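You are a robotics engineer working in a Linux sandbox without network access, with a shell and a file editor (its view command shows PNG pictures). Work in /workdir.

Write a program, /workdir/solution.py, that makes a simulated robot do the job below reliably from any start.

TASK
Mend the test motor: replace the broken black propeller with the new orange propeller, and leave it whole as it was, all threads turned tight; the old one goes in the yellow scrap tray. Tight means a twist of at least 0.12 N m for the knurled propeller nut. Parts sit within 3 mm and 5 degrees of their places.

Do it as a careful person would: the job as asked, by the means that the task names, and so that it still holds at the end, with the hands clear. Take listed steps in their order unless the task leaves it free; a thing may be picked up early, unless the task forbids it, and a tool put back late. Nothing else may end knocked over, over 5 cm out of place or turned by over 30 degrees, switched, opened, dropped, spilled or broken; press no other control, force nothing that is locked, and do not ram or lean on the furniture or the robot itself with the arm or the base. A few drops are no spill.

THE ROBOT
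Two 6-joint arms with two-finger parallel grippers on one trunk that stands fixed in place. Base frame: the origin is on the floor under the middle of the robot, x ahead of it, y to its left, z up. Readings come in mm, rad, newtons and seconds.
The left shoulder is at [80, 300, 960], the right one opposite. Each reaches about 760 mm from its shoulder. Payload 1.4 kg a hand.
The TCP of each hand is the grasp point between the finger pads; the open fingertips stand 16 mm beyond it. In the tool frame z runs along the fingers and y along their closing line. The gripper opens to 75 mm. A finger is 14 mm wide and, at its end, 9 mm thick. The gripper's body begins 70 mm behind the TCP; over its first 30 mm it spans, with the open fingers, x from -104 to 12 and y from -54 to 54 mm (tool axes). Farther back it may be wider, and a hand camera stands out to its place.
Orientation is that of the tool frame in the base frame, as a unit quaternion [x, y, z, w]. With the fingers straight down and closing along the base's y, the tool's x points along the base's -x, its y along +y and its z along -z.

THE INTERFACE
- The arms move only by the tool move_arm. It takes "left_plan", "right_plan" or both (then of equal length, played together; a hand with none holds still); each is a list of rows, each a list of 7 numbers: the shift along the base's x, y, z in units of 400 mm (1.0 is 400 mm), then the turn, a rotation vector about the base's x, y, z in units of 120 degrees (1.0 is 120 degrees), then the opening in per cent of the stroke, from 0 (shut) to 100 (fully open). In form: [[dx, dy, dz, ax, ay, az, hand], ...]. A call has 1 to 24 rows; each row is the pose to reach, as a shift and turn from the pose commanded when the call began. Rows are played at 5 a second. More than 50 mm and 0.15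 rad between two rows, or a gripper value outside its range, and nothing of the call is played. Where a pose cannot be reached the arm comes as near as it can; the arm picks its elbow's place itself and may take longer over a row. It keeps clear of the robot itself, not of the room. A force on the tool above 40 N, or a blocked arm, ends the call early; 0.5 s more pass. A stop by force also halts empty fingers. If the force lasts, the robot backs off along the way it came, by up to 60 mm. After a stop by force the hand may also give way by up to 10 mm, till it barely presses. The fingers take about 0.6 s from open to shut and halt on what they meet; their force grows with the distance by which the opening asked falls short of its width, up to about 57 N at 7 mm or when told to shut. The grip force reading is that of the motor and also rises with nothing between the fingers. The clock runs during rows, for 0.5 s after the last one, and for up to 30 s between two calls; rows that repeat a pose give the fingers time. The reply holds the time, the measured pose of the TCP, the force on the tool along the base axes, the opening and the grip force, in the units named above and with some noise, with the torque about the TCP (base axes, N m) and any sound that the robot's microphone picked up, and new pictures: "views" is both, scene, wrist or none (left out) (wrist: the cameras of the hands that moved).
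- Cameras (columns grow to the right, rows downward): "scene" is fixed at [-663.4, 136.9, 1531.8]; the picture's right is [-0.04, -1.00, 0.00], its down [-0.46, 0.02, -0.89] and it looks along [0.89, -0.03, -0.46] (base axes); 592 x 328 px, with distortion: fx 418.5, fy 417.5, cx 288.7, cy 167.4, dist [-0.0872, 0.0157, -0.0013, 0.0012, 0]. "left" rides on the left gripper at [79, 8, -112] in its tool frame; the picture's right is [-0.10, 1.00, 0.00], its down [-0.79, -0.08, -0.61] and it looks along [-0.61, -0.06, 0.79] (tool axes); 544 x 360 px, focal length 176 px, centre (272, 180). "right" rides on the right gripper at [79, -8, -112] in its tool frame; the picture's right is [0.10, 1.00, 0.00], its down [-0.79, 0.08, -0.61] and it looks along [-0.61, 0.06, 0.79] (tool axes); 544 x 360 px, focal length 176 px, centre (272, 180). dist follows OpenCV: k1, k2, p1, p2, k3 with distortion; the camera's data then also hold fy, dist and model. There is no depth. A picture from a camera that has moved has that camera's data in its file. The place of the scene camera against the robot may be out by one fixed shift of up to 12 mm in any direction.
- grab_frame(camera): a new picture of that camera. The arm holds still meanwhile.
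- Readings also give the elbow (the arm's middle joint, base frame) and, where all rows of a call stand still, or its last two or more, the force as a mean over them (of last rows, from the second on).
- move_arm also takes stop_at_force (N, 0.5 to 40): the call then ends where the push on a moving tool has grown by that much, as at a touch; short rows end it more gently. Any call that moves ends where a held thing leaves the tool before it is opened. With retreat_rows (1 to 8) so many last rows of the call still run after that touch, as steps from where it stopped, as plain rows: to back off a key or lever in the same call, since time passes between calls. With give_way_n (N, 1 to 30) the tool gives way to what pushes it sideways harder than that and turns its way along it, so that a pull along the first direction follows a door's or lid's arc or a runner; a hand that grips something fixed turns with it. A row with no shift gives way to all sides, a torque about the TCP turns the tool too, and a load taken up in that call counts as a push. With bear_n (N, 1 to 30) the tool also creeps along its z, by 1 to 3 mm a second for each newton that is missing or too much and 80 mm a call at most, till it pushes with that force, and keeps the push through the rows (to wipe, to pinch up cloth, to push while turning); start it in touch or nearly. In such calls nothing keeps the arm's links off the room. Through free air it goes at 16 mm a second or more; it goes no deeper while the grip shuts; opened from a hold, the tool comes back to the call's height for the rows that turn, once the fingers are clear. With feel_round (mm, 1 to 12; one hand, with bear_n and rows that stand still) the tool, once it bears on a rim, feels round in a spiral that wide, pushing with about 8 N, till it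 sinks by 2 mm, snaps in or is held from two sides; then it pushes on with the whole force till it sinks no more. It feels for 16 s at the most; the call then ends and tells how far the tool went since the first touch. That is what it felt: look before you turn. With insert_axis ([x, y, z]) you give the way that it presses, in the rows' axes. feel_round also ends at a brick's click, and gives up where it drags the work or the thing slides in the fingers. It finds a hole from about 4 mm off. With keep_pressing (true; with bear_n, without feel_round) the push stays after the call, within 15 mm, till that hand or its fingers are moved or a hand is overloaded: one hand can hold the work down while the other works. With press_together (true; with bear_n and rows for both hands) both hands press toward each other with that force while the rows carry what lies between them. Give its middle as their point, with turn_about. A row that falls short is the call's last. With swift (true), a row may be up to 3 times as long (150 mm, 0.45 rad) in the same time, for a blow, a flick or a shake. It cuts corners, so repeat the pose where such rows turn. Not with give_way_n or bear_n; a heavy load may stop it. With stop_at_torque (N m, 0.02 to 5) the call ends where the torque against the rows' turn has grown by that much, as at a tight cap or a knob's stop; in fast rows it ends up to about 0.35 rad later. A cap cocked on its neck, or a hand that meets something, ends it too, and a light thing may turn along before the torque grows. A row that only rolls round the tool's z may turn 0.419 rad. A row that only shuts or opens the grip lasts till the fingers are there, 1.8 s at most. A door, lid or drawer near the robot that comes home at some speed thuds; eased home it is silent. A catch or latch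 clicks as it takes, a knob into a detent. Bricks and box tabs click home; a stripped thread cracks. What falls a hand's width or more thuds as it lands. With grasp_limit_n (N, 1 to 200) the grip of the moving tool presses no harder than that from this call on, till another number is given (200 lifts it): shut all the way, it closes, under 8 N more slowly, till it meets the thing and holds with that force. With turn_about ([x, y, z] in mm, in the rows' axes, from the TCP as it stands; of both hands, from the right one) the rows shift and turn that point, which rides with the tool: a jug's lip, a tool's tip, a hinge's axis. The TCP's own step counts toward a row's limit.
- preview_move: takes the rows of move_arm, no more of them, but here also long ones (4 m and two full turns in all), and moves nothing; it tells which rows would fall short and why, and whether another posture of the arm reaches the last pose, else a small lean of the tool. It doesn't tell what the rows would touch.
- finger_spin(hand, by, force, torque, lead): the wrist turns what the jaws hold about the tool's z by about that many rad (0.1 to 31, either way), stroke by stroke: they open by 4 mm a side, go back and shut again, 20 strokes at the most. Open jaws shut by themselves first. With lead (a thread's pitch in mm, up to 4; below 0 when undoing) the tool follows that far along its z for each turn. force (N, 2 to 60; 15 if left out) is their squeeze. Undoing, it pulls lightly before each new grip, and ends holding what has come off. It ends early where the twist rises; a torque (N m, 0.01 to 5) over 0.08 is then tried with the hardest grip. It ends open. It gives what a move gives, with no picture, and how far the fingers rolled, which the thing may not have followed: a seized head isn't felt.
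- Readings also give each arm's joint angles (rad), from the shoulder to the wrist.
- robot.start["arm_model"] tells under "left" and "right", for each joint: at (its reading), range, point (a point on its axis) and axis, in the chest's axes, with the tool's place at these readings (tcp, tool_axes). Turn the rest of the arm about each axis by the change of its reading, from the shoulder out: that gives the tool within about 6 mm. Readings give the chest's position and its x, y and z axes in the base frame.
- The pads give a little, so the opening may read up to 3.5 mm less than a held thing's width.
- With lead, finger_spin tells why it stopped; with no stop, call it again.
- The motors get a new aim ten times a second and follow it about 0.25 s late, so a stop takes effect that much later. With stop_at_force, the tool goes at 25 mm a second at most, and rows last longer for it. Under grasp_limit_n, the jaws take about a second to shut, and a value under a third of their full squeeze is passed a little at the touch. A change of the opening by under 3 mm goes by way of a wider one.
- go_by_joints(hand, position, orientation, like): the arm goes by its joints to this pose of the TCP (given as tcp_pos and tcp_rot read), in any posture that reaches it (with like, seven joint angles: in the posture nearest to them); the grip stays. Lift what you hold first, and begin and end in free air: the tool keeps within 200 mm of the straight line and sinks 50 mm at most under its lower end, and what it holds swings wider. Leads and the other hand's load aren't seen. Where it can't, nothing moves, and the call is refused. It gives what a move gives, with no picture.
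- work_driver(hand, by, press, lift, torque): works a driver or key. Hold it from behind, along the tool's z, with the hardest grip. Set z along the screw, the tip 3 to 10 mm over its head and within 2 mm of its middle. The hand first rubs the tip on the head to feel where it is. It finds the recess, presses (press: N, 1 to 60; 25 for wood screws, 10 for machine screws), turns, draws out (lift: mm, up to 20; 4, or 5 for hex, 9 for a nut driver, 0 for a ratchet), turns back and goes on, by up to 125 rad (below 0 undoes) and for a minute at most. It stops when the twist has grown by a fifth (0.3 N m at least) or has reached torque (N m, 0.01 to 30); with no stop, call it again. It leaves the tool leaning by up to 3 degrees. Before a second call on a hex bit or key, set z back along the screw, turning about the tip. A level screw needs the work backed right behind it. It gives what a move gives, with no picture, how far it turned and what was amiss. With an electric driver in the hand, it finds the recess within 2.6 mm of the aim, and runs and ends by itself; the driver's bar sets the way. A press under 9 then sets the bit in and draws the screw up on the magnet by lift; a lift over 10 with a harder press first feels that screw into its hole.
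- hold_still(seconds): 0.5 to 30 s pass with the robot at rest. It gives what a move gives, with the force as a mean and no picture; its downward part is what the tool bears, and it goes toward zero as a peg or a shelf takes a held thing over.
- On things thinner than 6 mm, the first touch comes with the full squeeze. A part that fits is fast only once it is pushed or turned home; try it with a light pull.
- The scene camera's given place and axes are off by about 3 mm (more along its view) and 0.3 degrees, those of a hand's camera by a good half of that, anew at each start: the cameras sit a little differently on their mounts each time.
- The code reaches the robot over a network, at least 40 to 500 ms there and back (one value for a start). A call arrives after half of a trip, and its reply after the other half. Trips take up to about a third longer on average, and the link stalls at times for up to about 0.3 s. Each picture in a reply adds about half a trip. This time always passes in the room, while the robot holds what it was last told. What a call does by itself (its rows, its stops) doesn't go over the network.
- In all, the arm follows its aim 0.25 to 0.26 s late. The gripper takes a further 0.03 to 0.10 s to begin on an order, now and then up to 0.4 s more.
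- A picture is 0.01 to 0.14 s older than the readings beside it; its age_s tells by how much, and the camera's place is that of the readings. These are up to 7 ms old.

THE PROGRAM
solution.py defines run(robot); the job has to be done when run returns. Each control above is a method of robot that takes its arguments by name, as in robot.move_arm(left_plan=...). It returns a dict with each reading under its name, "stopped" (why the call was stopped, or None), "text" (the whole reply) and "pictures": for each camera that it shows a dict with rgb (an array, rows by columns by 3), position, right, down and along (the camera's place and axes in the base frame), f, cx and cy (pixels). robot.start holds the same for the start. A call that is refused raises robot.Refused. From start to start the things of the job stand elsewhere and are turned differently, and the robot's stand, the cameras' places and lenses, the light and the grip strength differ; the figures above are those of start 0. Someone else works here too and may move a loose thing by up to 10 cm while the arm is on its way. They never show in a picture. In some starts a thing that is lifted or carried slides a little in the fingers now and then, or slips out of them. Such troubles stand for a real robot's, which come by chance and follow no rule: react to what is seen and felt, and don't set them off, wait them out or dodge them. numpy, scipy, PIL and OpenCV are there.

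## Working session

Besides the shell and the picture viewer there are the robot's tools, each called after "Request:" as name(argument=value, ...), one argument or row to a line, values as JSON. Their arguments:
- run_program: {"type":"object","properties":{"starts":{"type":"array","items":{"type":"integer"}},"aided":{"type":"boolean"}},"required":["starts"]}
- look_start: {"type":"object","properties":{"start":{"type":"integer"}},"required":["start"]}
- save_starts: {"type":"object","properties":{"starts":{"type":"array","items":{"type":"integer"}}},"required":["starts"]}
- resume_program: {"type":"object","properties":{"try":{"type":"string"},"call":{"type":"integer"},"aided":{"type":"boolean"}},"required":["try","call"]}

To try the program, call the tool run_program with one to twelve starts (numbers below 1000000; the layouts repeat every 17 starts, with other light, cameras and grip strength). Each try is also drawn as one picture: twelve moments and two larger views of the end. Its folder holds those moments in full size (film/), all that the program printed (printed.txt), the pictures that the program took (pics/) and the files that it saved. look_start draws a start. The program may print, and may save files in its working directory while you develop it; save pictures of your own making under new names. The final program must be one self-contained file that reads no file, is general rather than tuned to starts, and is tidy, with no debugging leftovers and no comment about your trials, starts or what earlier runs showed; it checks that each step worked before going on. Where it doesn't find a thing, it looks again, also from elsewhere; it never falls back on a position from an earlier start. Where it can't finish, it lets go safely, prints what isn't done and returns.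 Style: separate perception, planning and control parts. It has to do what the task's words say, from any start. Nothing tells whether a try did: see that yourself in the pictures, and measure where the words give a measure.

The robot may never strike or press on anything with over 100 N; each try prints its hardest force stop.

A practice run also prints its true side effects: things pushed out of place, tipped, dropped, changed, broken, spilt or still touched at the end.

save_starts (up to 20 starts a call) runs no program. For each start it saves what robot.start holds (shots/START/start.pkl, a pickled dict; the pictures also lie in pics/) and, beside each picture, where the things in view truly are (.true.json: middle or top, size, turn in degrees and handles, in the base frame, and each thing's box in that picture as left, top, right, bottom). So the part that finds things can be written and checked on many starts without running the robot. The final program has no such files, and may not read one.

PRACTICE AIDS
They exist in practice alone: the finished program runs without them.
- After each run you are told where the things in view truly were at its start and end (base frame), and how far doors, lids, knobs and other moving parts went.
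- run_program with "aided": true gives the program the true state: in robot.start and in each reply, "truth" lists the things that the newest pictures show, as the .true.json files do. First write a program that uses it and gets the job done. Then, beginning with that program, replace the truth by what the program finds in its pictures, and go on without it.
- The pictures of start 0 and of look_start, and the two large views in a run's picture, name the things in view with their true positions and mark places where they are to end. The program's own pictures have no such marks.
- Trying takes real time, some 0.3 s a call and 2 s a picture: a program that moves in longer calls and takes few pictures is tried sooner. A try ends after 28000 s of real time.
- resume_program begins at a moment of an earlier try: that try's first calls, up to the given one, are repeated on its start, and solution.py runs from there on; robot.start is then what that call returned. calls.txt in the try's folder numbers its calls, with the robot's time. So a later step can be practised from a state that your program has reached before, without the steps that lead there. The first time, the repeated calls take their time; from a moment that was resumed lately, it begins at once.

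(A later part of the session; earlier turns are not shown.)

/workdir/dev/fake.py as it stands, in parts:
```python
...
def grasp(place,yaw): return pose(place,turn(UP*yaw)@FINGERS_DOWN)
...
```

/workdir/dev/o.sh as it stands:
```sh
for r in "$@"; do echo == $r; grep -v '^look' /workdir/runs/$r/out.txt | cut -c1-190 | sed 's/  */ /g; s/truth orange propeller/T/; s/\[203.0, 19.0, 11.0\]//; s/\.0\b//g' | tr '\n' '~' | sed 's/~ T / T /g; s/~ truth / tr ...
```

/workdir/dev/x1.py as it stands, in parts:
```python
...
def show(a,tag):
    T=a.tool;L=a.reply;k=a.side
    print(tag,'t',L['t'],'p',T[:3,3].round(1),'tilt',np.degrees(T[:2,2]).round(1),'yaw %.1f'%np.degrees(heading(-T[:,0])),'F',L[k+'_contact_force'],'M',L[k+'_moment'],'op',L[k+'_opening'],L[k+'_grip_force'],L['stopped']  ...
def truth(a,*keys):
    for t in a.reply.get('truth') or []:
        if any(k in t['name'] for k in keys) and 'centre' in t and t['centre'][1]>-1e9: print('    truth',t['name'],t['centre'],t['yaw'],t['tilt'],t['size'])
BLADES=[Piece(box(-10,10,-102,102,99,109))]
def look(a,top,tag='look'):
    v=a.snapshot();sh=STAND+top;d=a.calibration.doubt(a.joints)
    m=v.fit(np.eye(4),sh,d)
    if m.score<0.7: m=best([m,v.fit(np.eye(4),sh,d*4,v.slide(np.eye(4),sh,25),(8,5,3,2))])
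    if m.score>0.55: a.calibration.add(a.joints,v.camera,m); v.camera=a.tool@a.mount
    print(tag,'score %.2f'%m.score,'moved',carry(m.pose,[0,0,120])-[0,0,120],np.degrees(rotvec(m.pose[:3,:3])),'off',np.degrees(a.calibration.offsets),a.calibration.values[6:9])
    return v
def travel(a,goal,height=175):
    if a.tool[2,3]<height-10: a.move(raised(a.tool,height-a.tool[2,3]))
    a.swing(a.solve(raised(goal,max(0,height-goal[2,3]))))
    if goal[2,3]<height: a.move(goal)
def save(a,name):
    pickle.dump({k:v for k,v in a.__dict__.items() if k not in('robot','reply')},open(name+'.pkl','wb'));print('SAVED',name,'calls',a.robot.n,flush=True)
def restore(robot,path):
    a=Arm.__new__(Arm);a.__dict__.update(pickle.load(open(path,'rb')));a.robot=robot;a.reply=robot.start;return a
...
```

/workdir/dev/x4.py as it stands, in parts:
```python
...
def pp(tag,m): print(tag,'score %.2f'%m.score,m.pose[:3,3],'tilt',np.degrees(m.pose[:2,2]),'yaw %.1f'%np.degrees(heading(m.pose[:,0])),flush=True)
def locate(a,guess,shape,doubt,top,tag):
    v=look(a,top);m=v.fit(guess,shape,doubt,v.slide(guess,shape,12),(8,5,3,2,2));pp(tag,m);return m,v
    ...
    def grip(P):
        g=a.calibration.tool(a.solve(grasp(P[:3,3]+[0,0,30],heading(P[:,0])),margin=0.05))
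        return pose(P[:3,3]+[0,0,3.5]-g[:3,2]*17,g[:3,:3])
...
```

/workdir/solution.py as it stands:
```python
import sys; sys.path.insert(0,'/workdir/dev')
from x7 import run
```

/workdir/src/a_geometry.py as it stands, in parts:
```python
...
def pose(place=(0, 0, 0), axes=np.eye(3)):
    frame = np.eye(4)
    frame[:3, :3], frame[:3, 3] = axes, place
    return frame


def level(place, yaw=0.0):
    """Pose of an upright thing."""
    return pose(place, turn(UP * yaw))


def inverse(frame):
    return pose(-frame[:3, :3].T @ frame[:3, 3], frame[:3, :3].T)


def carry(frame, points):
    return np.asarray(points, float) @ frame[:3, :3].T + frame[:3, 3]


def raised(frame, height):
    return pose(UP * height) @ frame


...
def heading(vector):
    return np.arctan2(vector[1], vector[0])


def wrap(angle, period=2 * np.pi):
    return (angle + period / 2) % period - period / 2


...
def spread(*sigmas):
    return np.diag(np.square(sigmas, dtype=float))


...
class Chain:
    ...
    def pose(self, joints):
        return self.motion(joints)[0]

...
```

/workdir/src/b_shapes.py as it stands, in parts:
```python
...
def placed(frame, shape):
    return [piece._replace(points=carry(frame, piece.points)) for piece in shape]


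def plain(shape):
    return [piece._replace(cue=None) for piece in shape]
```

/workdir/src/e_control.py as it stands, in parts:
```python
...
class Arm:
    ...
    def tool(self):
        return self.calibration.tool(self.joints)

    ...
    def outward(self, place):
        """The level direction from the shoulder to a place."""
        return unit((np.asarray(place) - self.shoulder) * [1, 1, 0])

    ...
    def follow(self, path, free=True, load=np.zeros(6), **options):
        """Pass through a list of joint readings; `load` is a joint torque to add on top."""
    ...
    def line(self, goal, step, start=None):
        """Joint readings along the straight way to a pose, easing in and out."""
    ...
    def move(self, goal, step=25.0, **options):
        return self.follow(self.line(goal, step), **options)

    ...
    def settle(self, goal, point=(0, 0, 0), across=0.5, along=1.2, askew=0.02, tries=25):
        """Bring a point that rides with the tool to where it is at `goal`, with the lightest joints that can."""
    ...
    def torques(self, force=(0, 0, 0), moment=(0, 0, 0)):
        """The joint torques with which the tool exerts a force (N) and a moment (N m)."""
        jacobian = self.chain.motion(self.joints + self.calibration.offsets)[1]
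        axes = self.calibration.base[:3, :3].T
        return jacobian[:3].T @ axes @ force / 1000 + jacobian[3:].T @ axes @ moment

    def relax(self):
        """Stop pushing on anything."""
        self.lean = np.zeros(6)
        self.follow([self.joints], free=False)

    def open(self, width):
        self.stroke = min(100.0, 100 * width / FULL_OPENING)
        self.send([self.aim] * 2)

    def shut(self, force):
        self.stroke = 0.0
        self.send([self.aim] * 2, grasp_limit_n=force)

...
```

```bash
cd /workdir; sh dev/o.sh 020_start4 021_start14 | sed 's/ M \[[^]]*\]//'
```

```text
== 020_start4
grip [[ 0.25 0.92 0.29 122.3 ]
 [ 0.96 -0.18 -0.23 -107.47]
 [ -0.16 0.34 -0.93 40.64]
 [ 0. 0. 0. 1. ]]
orange score 0.99 [137.75 -63.04 26.94] tilt [ 0.16 -0.24] yaw -103
orange score 1.00 [137.82 -62.91 27.29] tilt [ 0.38 -0.48] yaw -102.9
True 4
at blade t 478.6 p [ 123.9 -108.1 42.4] tilt [ 16.9 -13.6] yaw -104.7 F [1.9, -1.9, -1.3] op 44.6 0  T [536, -23, 771] -103 0  truth propeller holder [536, -23, 759] -103 0 [80, 50, 39]
shut t 481.5 p [ 123.4 -106.2 43.2] tilt [ 16.5 -13.5] yaw -104.5 F [0.3, -0.7, -0.1] op 18.5 17.3 
held score 0.99 [135.09 -62.62 28.25] tilt [1.65 0.51] yaw -102.1
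 slid [ 0.67 -2.49 1.81 -1.43 -0.92 0.72] T [533, -23, 772] -103 2  truth propeller holder [533, -23, 759] -104 0 [80, 50, 39]
lift t 485.6 p [ 122.2 -104.4 63.3] tilt [ 16.4 -13.6] yaw -104.6 F [-0.4, 0.2, -0.6] op 18.5 17.4 
held score 0.98 [133.56 -61.45 48.54] tilt [1.84 0.83] yaw -102.2
 slid [ 0.76 -2.5 1.69 -1.47 -1.17 0.72] T [532, -22, 793] -103 3  truth propeller holder [533, -23, 759] -104 0 [80, 50, 39]
over t 494.6 p [ -97.5 -142.2 43.7] tilt [19.1 -9.3] yaw -91.4 F [0, -1.7, 1.1] op 18.5 17.5 
held score 0.99 [-96.26 -96.29 30. ] tilt [1.34 2.05] yaw -89.2
 slid [ 0.1 -0.1 0.03 -1.38 -2.13 0.57] T [305, -56, 773] -90 2 
down t 498.4 p [ -99.1 -139.7 24.6] tilt [18.7 -8.3] yaw -91.4 F [-2.1, 4.5, 5.4] op 18.5 17.4  T [305, -53, 754] -90 1  T [305, -54, 745] -84 0 
orange score 0.98 [-95.84 -94.15 0.69] tilt [0.79 0.23] yaw -84.5 T [305, -54, 745] -84 0 
orange score 0.99 [-95.91 -94.02 0.68] tilt [1.47 0.32] yaw -84.5 T [305, -54, 745] -84 0 
True 2
at hub t 509.9 p [-95.4 -93.9 18.7] tilt [ 0.1 -0. ] yaw -84.6 F [-1, 0.6, 0.5] op 39.7 0.1 
shut t 512 p [-95.3 -93.9 18.7] tilt [ 0.1 -0. ] yaw -84.7 F [0, 0, -0.1] op 17.1 27.6 
held score 0.98 [-95.65 -93.47 1.18] tilt [2.62 0.33] yaw -84.7
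 slid [ 0.28 -0.02 0.86 -1.09 0.02 -0.31] T [306, -54, 746] -85 0 
held score 0.98 [-95.42 -94.12 22.86] tilt [ 2.83 -1.39] yaw -84.9
[[-1. 0. -0.03 -0.56]
 [-0. 1. 0.04 -0.38]
 [ 0.03 0.04 -1. 17.29]
 [ 0. 0. 0. 1. ]]
over t 521.9 p [ 0.8 -0.8 159.9] tilt [ 0.3 -0.1] yaw -89.8 F [3, -1.8, 0.8] op 17.1 27.6 
held score 0.94 [ -1.41 -5.15 145.07] tilt [2.07 0.73] yaw -90 T [398, 35, 890] -90 1 
SAVED s6 calls 37
held score 0.90 [ 0.17 -2.93 133.16] tilt [ 2.35 -0.61] yaw -93.6
OFFSET 0 0 True 7 [ 0.17 0.15 131.27] T [400, 41, 875] -93 0 
 down -6 [ -0.01 -0.5 126.9 ] t 535.2 p [ 0.6 0.9 144.6] tilt [ 0.1 -0.1] yaw -90 F [2.4, -1.2, 1] op 17.1 27.3  T [400, 41, 871] -93 0 
 down -11 [ -0.22 0.68 118.59] t 537.2 p [ 0.4 2.1 136.3] tilt [-0.1 0. ] yaw -90 F [-1.4, -0.8, 0.7] op 17.1 27.6  T [400, 41, 863] -93 0 
held score 0.84 [ 0.1 0.56 118.05] tilt [ 2.48 -0.84] yaw -93.7
held score 0.83 [ 1.27 -1.43 137.7 ] tilt [ 1.89 -0.18] yaw -93.9
OFFSET 1 0 True 3 [ 1.29 -0.05 131.59] T [401, 40, 876] -94 1 
 down -6 [ -0.31 0.62 120.61] t 548.7 p [ 0.4 1.9 138.1] tilt [-0.4 0.3] yaw -89.9 F [-1.9, 0.9, -0.1] op 17.1 27.3  T [400, 41, 865] -93 0 
 down -11 [ 1.22 0.03 120.6 ] t 549.8 p [ 1.8 1.4 138.1] tilt [-0.1 0. ] yaw -90.1 F [2, -2.1, -0.1] op 17.1 27.8  T [401, 40, 864] -94 0 
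held score 0.87 [ 0.82 0.01 119.23] tilt [ 2.56 -0.8 ] yaw -93.8
held score 0.87 [ 0.2 1.24 131.4 ] tilt [ 2.36 -0.47] yaw -93.6
OFFSET 0 1 True 2 [ 0.01 1.19 130.52] T [400, 41, 876] -94 0 
 down -6 [ 0.16 1.02 124.29] t 560.3 p [ 0.7 2. 142.8] tilt [-0. -0.] yaw -90 F [0.2, -0.2, 0.8] op 17.1 27.8  T [400, 41, 870] -94 0 
 down -11 [ -0.11 1.26 117.1 ] t 562.2 p [ 0.4 2.2 135.6] tilt [-0.1 0. ] yaw -90 F [-1.9, 1.4, -0.2] op 17.1 27.6  T [400, 41, 863] -94 0 
held score 0.87 [ -0.03 0.32 117.71] tilt [ 2.45 -0.61] yaw -93.8
held score 0.89 [ -1.33 -1.03 134.54] tilt [ 2.28 -0.12] yaw -93.8
OFFSET -2 0 True 4 [ -2.33 0. 130.71] T [398, 40, 875] -94 0 
 down -6 [ -2.01 -0.01 128.15] t 574.7 p [ -1.4 1.3 145.8] tilt [-0. 0.] yaw -90 F [0.9, 0.1, 3.1] op 17.1 27.1  T [398, 40, 873] -94 0 
 down -11 [ -1.76 0.1 128. ] t 576.8 p [ -1.2 1.4 145.7] tilt [0.1 0.1] yaw -90 F [1.5, -3.3, 6.1] op 17.1 27.2  T [398, 40, 873] -94 0 
held score 0.88 [ -1.93 -0.14 127.94] tilt [ 2.27 -0.25] yaw -94
held score 0.77 [ -0.44 -3.65 132.94] tilt [ 2.38 -0.64] yaw -94
OFFSET 0 -2 True 2 [ -0.17 -2.11 132.35] T [400, 38, 876] -94 1 
 down -6 [ 1.55 -2.05 129.9 ] t 586.8 p [ 2.1 -0.5 147.3] tilt [ 0.5 -0.2] yaw -90.1 F [2.9, -2.8, 2.2] op 17.1 27.3  T [400, 38, 874] -94 0 
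 down -11 [ 0.67 -2.34 128.7 ] t 589.1 p [ 1.2 -0.9 146.1] tilt [ 0.4 -0. ] yaw -90 F [2.1, -1.2, 6.5] op 17.1 27.4  T [401, 38, 873] -94 1 
held score 0.81 [ 0.59 -1.78 127.96] tilt [ 2. -0.58] yaw -94
held score 0.81 [ 0.02 -1.4 132.08] tilt [ 2.38 -0.86] yaw -93.8
OFFSET 0 0 True 4 [ 0.23 -0.12 131.11] T [401, 40, 876] -94 0 
 down -6 [ -0.54 0.56 129.16] t 600.9 p [ 0.1 1.7 147. ] tilt [-0.1 0.2] yaw -90.1 F [3.5, -1.8, 1.8] op 17.1 27.1  T [400, 42, 874] -94 0 
 down -11 [ -0.97 0.38 127.85] t 603.2 p [ -0.4 1.6 145.7] tilt [-0. 0.1] yaw -90 F [1.7, -1.6, 5.7] op 17.1 27.5  T [400, 42, 873] -94 0 
held score 0.88 [ -0.21 1.4 127.48] tilt [ 2.29 -0.62] yaw -93.9
== 021_start14
down t 384 p [ 36.3 206.5 28.3] tilt [18.4 19.9] yaw -3.7 F [-5.5, -5.7, 0.7] op 17 15.9  truth broken black propeller [499, 147, 749] 176 0 [184, 19, 11]
grip [[ 0.1 -0.93 0.35 184.64]
 [ -0.99 -0.07 0.11 -67.92]
 [ -0.08 -0.36 -0.93 40.64]
 [ 0. 0. 0. 1. ]]
orange score 1.00 [184.48 -19.75 26.19] tilt [0.09 0.43] yaw -85.2
orange score 1.00 [184.95 -20.11 26.51] tilt [0.17 0.63] yaw -85.4
True 4
at blade t 410.8 p [185.2 -68.8 43.6] tilt [20.7 6.3] yaw 95.6 F [3.8, 2.4, -0.3] op 43.8 0.1  T [634, -79, 771] -85 0  truth propeller holder [634, -79, 759] -85 0 [80, 50, 39]
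shut t 415.7 p [186.4 -68.8 46.7] tilt [20.9 6.3] yaw 95.3 F [-7.3, -3.6, -1] op 18.8 16 
held score 1.00 [188.6 -19.84 26.86] tilt [1.8 0.1] yaw -86
 slid [-0.42 2.73 2.28 -2. 0.05 -0.64] T [637, -79, 772] -86 1  truth propeller holder [637, -79, 759] -85 0 [80, 50, 39]
lift t 421 p [189.1 -68.6 72.7] tilt [21.8 6.4] yaw 95 F [7, 3.4, -0.4] op 18.8 15.4 
held score 1.00 [189.53 -19.51 53.37] tilt [ 1.25 -0.1 ] yaw -86.3
 slid [-0.36 2.99 1.78 -1.92 0.04 -0.71] T [638, -79, 799] -86 1  truth propeller holder [637, -79, 759] -85 0 [80, 50, 39]
over t 430.3 p [-103.1 40.2 46.1] tilt [21.3 4.1] yaw 90.4 F [-0.8, -0.4, 0.8] op 18.8 16 
held score 0.97 [-96.34 87.27 25.61] tilt [0.29 0.32] yaw -91.1
 slid [-0.43 0.27 0.03 -0.09 0.44 -0.7 ] T [353, 26, 772] -91 1 
down t 433.8 p [-101.4 40.1 22. ] tilt [21.2 4. ] yaw 90.5 F [-1.6, -0.9, 4.5] op 18.8 16.1  T [354, 28, 750] -91 1  T [352, 28, 745] -85 0 
orange score 0.94 [-97.87 88.27 0.56] tilt [0.03 0.25] yaw -85.2 T [352, 28, 745] -85 0 
orange score 0.96 [-97.82 88.44 0.43] tilt [-0.43 0.22] yaw -85.2 T [352, 28, 745] -85 0 
True 5
at hub t 447.4 p [-97.9 88.9 19.4] tilt [-0.1 -0. ] yaw 95 F [-0.5, -2.6, 0.8] op 39.8 0.1 
shut t 449.4 p [-98.3 89.2 19.5] tilt [-0.1 0.1] yaw 94.7 F [-0.9, -0.9, 0.3] op 17.1 26.4 
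held score 0.99 [-98.15 87.93 1.09] tilt [-1.42 0.15] yaw -85.3
 slid [ 0.48 -0.32 1.2 1.06 -0.05 -0.11] T [352, 28, 746] -85 0 
held score 0.97 [-98.68 87.46 23.61] tilt [-1.26 0.6 ] yaw -85.3
[[ 1. -0. -0.01 1.39]
 [-0. -1. 0.03 -0.13]
 [-0.01 -0.03 -1. 17.94]
 [ 0. 0. 0. 1. ]]
over t 458.8 p [ -1.2 -1.1 157.8] tilt [-0.4 -0.2] yaw 89.9 F [2.8, 3, 0.5] op 17.1 26.8 
held score 0.85 [ -1.47 -0.45 143.32] tilt [-1.11 -1.76] yaw -90.1 T [448, -60, 885] -90 0 
SAVED s6 calls 52
held score 0.84 [ -0.83 0.02 136.71] tilt [-1.12 -2.36] yaw -90.2
OFFSET 0 0 True 4 [ -0.21 -0.03 132.55] T [449, -59, 875] -90 0 
 down -6 [ 0.21 -0.72 127.36] t 467.7 p [ 0.1 0.9 143.1] tilt [ 0.1 -0.1] yaw 90.2 F [-0.5, 0.6, 0.1] op 17.1 27  T [450, -60, 870] -90 0 
 down -11 [ -0.52 -0.83 120.09] t 469.5 p [ -0.5 0.8 135.9] tilt [-0.3 -0.3] yaw 90.2 F [-2.6, -1.4, 0.3] op 17.1 26.5  T [449, -60, 863] -90 1 
held score 0.88 [ 0.48 -0.74 120.6 ] tilt [-0.91 -1.54] yaw -90.2
held score 0.86 [ 3.04 -1.7 136.31] tilt [-1.42 -2.29] yaw -90.4
OFFSET 1 0 True 4 [ 0.62 -0.13 134.26] T [450, -59, 876] -90 1 
 down -6 [ 0.17 -0.53 125.37] t 481 p [ -0. 1.1 141.1] tilt [-0.3 0. ] yaw 90.1 F [0.6, 0.2, 0.9] op 17.1 26.7  T [449, -60, 868] -90 0 
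 down -11 [ -0.16 -0.53 120.88] t 482.1 p [ -0.3 1.1 136.6] tilt [-0.3 -0. ] yaw 90.2 F [-0.9, -0.1, 0] op 17.1 26.3  T [449, -60, 863] -90 0 
held score 0.87 [ 0.17 -0.43 120.97] tilt [-0.77 -1.87] yaw -90.2
held score 0.88 [ -0.4 -1.25 133.07] tilt [-0.95 0.06] yaw -90
OFFSET 0 1 True 2 [ 0.03 1.38 132.76] T [449, -59, 876] -90 0 
 down -6 [ -1.55 0.41 129.56] t 491.9 p [ -1.6 2. 146.4] tilt [-0.1 -0.3] yaw 90.1 F [1.8, 1.6, 3.6] op 17.1 27.2  T [448, -60, 874] -90 1 
 down -11 [ -1.28 0.32 129.37] t 494.1 p [ -1.4 1.9 146.2] tilt [ 0.2 -0.2] yaw 90.1 F [2.2, 2.9, 8.8] op 17.1 27  T [448, -60, 873] -90 1 
held score 0.85 [ -1.21 -0.42 130.15] tilt [-1.23 -1.09] yaw -90.1
held score 0.86 [ -3.9 -1.62 133.14] tilt [-1.27 -0.27] yaw -90.1
OFFSET -2 0 True 4 [ -2.39 -0.3 132.46] T [447, -60, 876] -90 0 
 down -6 [ -1.54 0.42 129.1 ] t 505 p [ -1.7 1.7 146.2] tilt [0.1 0.3] yaw 90.1 F [-0.3, -0.2, 3.5] op 17.1 26.9  T [448, -59, 873] -90 0 
 down -11 [ -1.28 0.61 128.78] t 507.2 p [ -1.5 1.9 145.9] tilt [0.2 0.2] yaw 90 F [1.9, 1.8, 6.8] op 17.1 26.3  T [448, -59, 873] -90 0 
held score 0.90 [ -1.54 0.62 129.45] tilt [-1.42 -0.51] yaw -90
held score 0.89 [ 0.8 -3.64 133.54] tilt [-1.12 -0.43] yaw -90
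OFFSET 0 -2 True 1 [ 0.06 -2.24 132.66] T [449, -62, 876] -90 0 
 down -6 [ 0.34 -1.69 130.32] t 515 p [ 0.2 -0.2 147.2] tilt [0.1 0.1] yaw 90 F [3.5, 2.3, 3.7] op 17.1 26.8  T [449, -62, 874] -90 0 
 down -11 [ 0.44 -1.63 130.05] t 517.2 p [ 0.2 -0.2 147. ] tilt [0.3 0.1] yaw 90.1 F [3.5, 3.5, 4.4] op 17.1 26.5  T [449, -62, 873] -90 0 
held score 0.88 [ 0.19 -2.24 130.06] tilt [-1.4 -0.88] yaw -90.2
held score 0.88 [ -0.1 -1.85 133.83] tilt [-1.17 0.15] yaw -90
OFFSET 0 0 True 3 [ 0.01 -0.12 131.66] T [449, -60, 875] -90 0 
 down -6 [ -0.19 0.07 125.36] t 527.2 p [ -0.2 1.5 142.2] tilt [-0.1 0.1] yaw 89.9 F [0.8, -0.2, 0.8] op 17.1 26.7  T [449, -60, 869] -90 0 
 down -11 [ 0.04 0.09 121.4 ] t 529 p [ 0. 1.5 138.3] tilt [-0.1 -0.1] yaw 90 F [-0.2, -0.9, 0.5] op 17.1 26.5  T [449, -60, 865] -90 0 
held score 0.84 [ 0.14 -0.03 122.27] tilt [-0.98 -1.71] yaw -90.4
```

```bash
cd /workdir; cat > dev/x8.py <<'E'
from x4 import *
def run(robot):
  with open('out.txt','w') as f, contextlib.redirect_stdout(f):
    left=robot.start['left_tcp_pos'][1]<150;robot=Log(robot)
    a=restore(robot,'/workdir/runs/020_start4/s6.pkl' if left else '/workdir/runs/021_start14/s6.pkl')
    sg=1 if left else -1;y0=heading(a.outward([0,0,0]));top=plain(FLANGE+SHAFT)
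    def measure(held,shape,top):
        v=look(a,top);m=v.fit(a.tool@held,shape,spread(2,2,1.5,.015,.04,.05),None,(8,5,3,2,2));pp('held',m);return inverse(a.tool)@m.pose
    def insert(held,shape,top,yaw,name):
        for k in range(8):
            h=measure(held,shape,top);p=h[:3,3]
            y=yaw-(wrap(heading((a.tool@h)[:,0])-heading(a.tool[:,0]),np.pi) if shape is NEW_PROPELLER else 0)
            g=grasp([0,0,131],y)@pose(-p)
            if k==0: a.move(raised(g,2));h=measure(h,shape,top);p=h[:3,3];g=grasp([0,0,131],y)@pose(-p)
            print('settle',a.settle(g,point=p),carry(a.tool,p));truth(a,name)
            a.move(raised(g,-11),2,free=False);show(a,'  down %s'%carry(a.tool,p));truth(a,name)
            if carry(a.tool,p)[2]<125: return g,p
            a.move(raised(g,3),3,free=False)
    g,p=insert(a.held,NEW_PROPELLER,top,-sg*np.pi/2,'orange prop')
    a.move(raised(g,-36),3,free=False);show(a,'seated %s'%carry(a.tool,p));truth(a,'orange prop');a.relax();a.open(40);a.move(raised(a.tool,40));P=level([0,0,98],-np.pi/2)
    m,v=locate(a,P,NEW_PROPELLER,spread(1,1,3,.03,.03,.1),BLADES,'orange');truth(a,'orange prop');save(a,'s7');top=placed(m.pose,plain(NEW_PROPELLER))+plain(SHAFT)
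    N=level([-95,31 if left else -32,0]);grip=lambda N:grasp(N[:3,3]+[0,0,18.5],-sg*np.pi/2)
    travel(a,raised(grip(N),40))
    for h in(40,18):
        a.move(raised(grip(N),h));m,v=locate(a,N,NUT,spread(5,5,1.5,.01,.01,.01),top,'nut');N=m.pose;truth(a,'knurled')
    a.settle(grip(N),point=[0,0,12],across=0.8,along=1);a.shut(25);show(a,'shut');held=measure(inverse(a.tool)@N,NUT,top);print(held)
    travel(a,grasp([0,0,155],y0+1.6));show(a,'over')
    g,p=insert(held,NUT,top,y0+1.6,'knurled')
    a.move(raised(g,-24),2,free=False);show(a,'on thread %s'%carry(a.tool,p));truth(a,'knurled');look(a,top);save(a,'s8')
    z=a.tool[2,3];S=1.6;tight=False
    for k in range(18):
        s=grasp([0,0,z],y0+S)
        if k:
            a.follow(a.line(grasp([0,0,z],y0),25)[:-2]+a.line(s,25,grasp([0,0,z],y0))[1:])
            if k%4==0: look(a,top+placed(level(UP*(z-18.5)),plain(NUT)))
            a.settle(s,across=1.2);a.shut(25)
        press=a.torques([0,0,-4 if k<2 else 0])
        n=2 if k<10 else 16
        for i in range(1,n+1):
            a.move(grasp([0,0,z-0.5*i/n],y0+S-2*S*i/n),free=False,load=press);show(a,'  turn %d.%d lag %.1f'%(k,i,(a.aim-a.joints)[5]*1e3))
            if a.reply[a.side+'_moment'][2]>0.24: tight=True;break
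        truth(a,'knurled','orange prop');z-=0.5
        if k<3: z0=a.tool[2,3];a.move(raised(a.tool,6),3,free=False);show(a,'pulled rise %.1f'%(a.tool[2,3]-z0));a.move(raised(a.tool,z0-a.tool[2,3]),3,free=False)
        a.relax();a.open(40);truth(a,'knurled','orange prop')
        if tight: break
        if k==9: save(a,'s9')
    a.move(raised(a.tool,30));look(a,top);truth(a,'knurled','orange prop');save(a,'s10')
E
echo "import sys; sys.path.insert(0,'/workdir/dev')
from x8 import run" > solution.py
```

```text
(no output)
```

Request:
resume_program(
  try="020_start4",
  call=256,
  aided=true,
)

```text
start 4: the program ran to its end; ended at 1085 s after 309 calls; force stops 0; side effects: none; picture: runs/022_start4/film.png
truly, at the start (base frame, mm): orange propeller middle [536.0, -23.0, 771.0], turned -103.0 degrees; red nose cone middle [400.0, 40.0, 871.0], turned -90.0 degrees; broken black propeller middle [400.0, 50.0, 843.0], turned -90.0 degrees; scrap tray top [450.0, 250.0, 744.0], turned -90.0 degrees; plywood deck middle [375.0, -370.0, 781.0], turned -90.0 degrees; yellow scrap tray middle [450.0, 250.0, 755.0], turned -90.0 degrees; green servo middle [505.0, -300.0, 763.0], turned -88.0 degrees; yellow servo middle [505.0, -240.0, 763.0], turned -93.0 degrees; red servo middle [505.0, -360.0, 763.0], turned -86.0 degrees; white servo horn middle [590.0, -300.0, 757.0], turned -90.0 degrees; white servo horn middle [590.0, -245.0, 757.0], turned -90.0 degrees; white servo horn middle [590.0, -355.0, 757.0], turned -90.0 degrees; horn holder middle [590.0, -300.0, 748.0], turned -90.0 degrees; black clamp strap middle [545.0, -460.0, 747.0], turned -87.0 degrees; grey receiver middle [410.0, -545.0, 752.0], turned -94.0 degrees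; blue radio battery middle [340.0, -545.0, 752.0], turned -85.0 degrees
truly, at the end (base frame, mm): orange propeller middle [400.0, 41.0, 843.0], turned -90.0 degrees; knurled propeller nut middle [303.0, 7.0, 746.0], turned 138.0 degrees; red nose cone middle [304.0, 142.0, 761.0], turned -107.0 degrees; broken black propeller middle [423.0, 245.0, 749.0], turned -2.0 degrees; scrap tray top [450.0, 250.0, 744.0], turned -90.0 degrees; plywood deck middle [375.0, -370.0, 781.0], turned -90.0 degrees; green servo middle [505.0, -300.0, 763.0], turned -88.0 degrees; red servo middle [505.0, -360.0, 763.0], turned -86.0 degrees; propeller holder middle [533.0, -23.0, 759.0], turned -104.0 degrees; yellow servo middle [505.0, -240.0, 763.0], turned -93.0 degrees; white servo horn middle [590.0, -300.0, 757.0], turned -90.0 degrees; white servo horn middle [590.0, -355.0, 757.0], turned -90.0 degrees; white servo horn middle [590.0, -245.0, 757.0], turned -90.0 degrees; yellow scrap tray middle [450.0, 250.0, 755.0], turned -90.0 degrees; horn holder middle [590.0, -300.0, 748.0], turned -90.0 degrees; black clamp strap middle [545.0, -460.0, 747.0], turned -87.0 degrees
```

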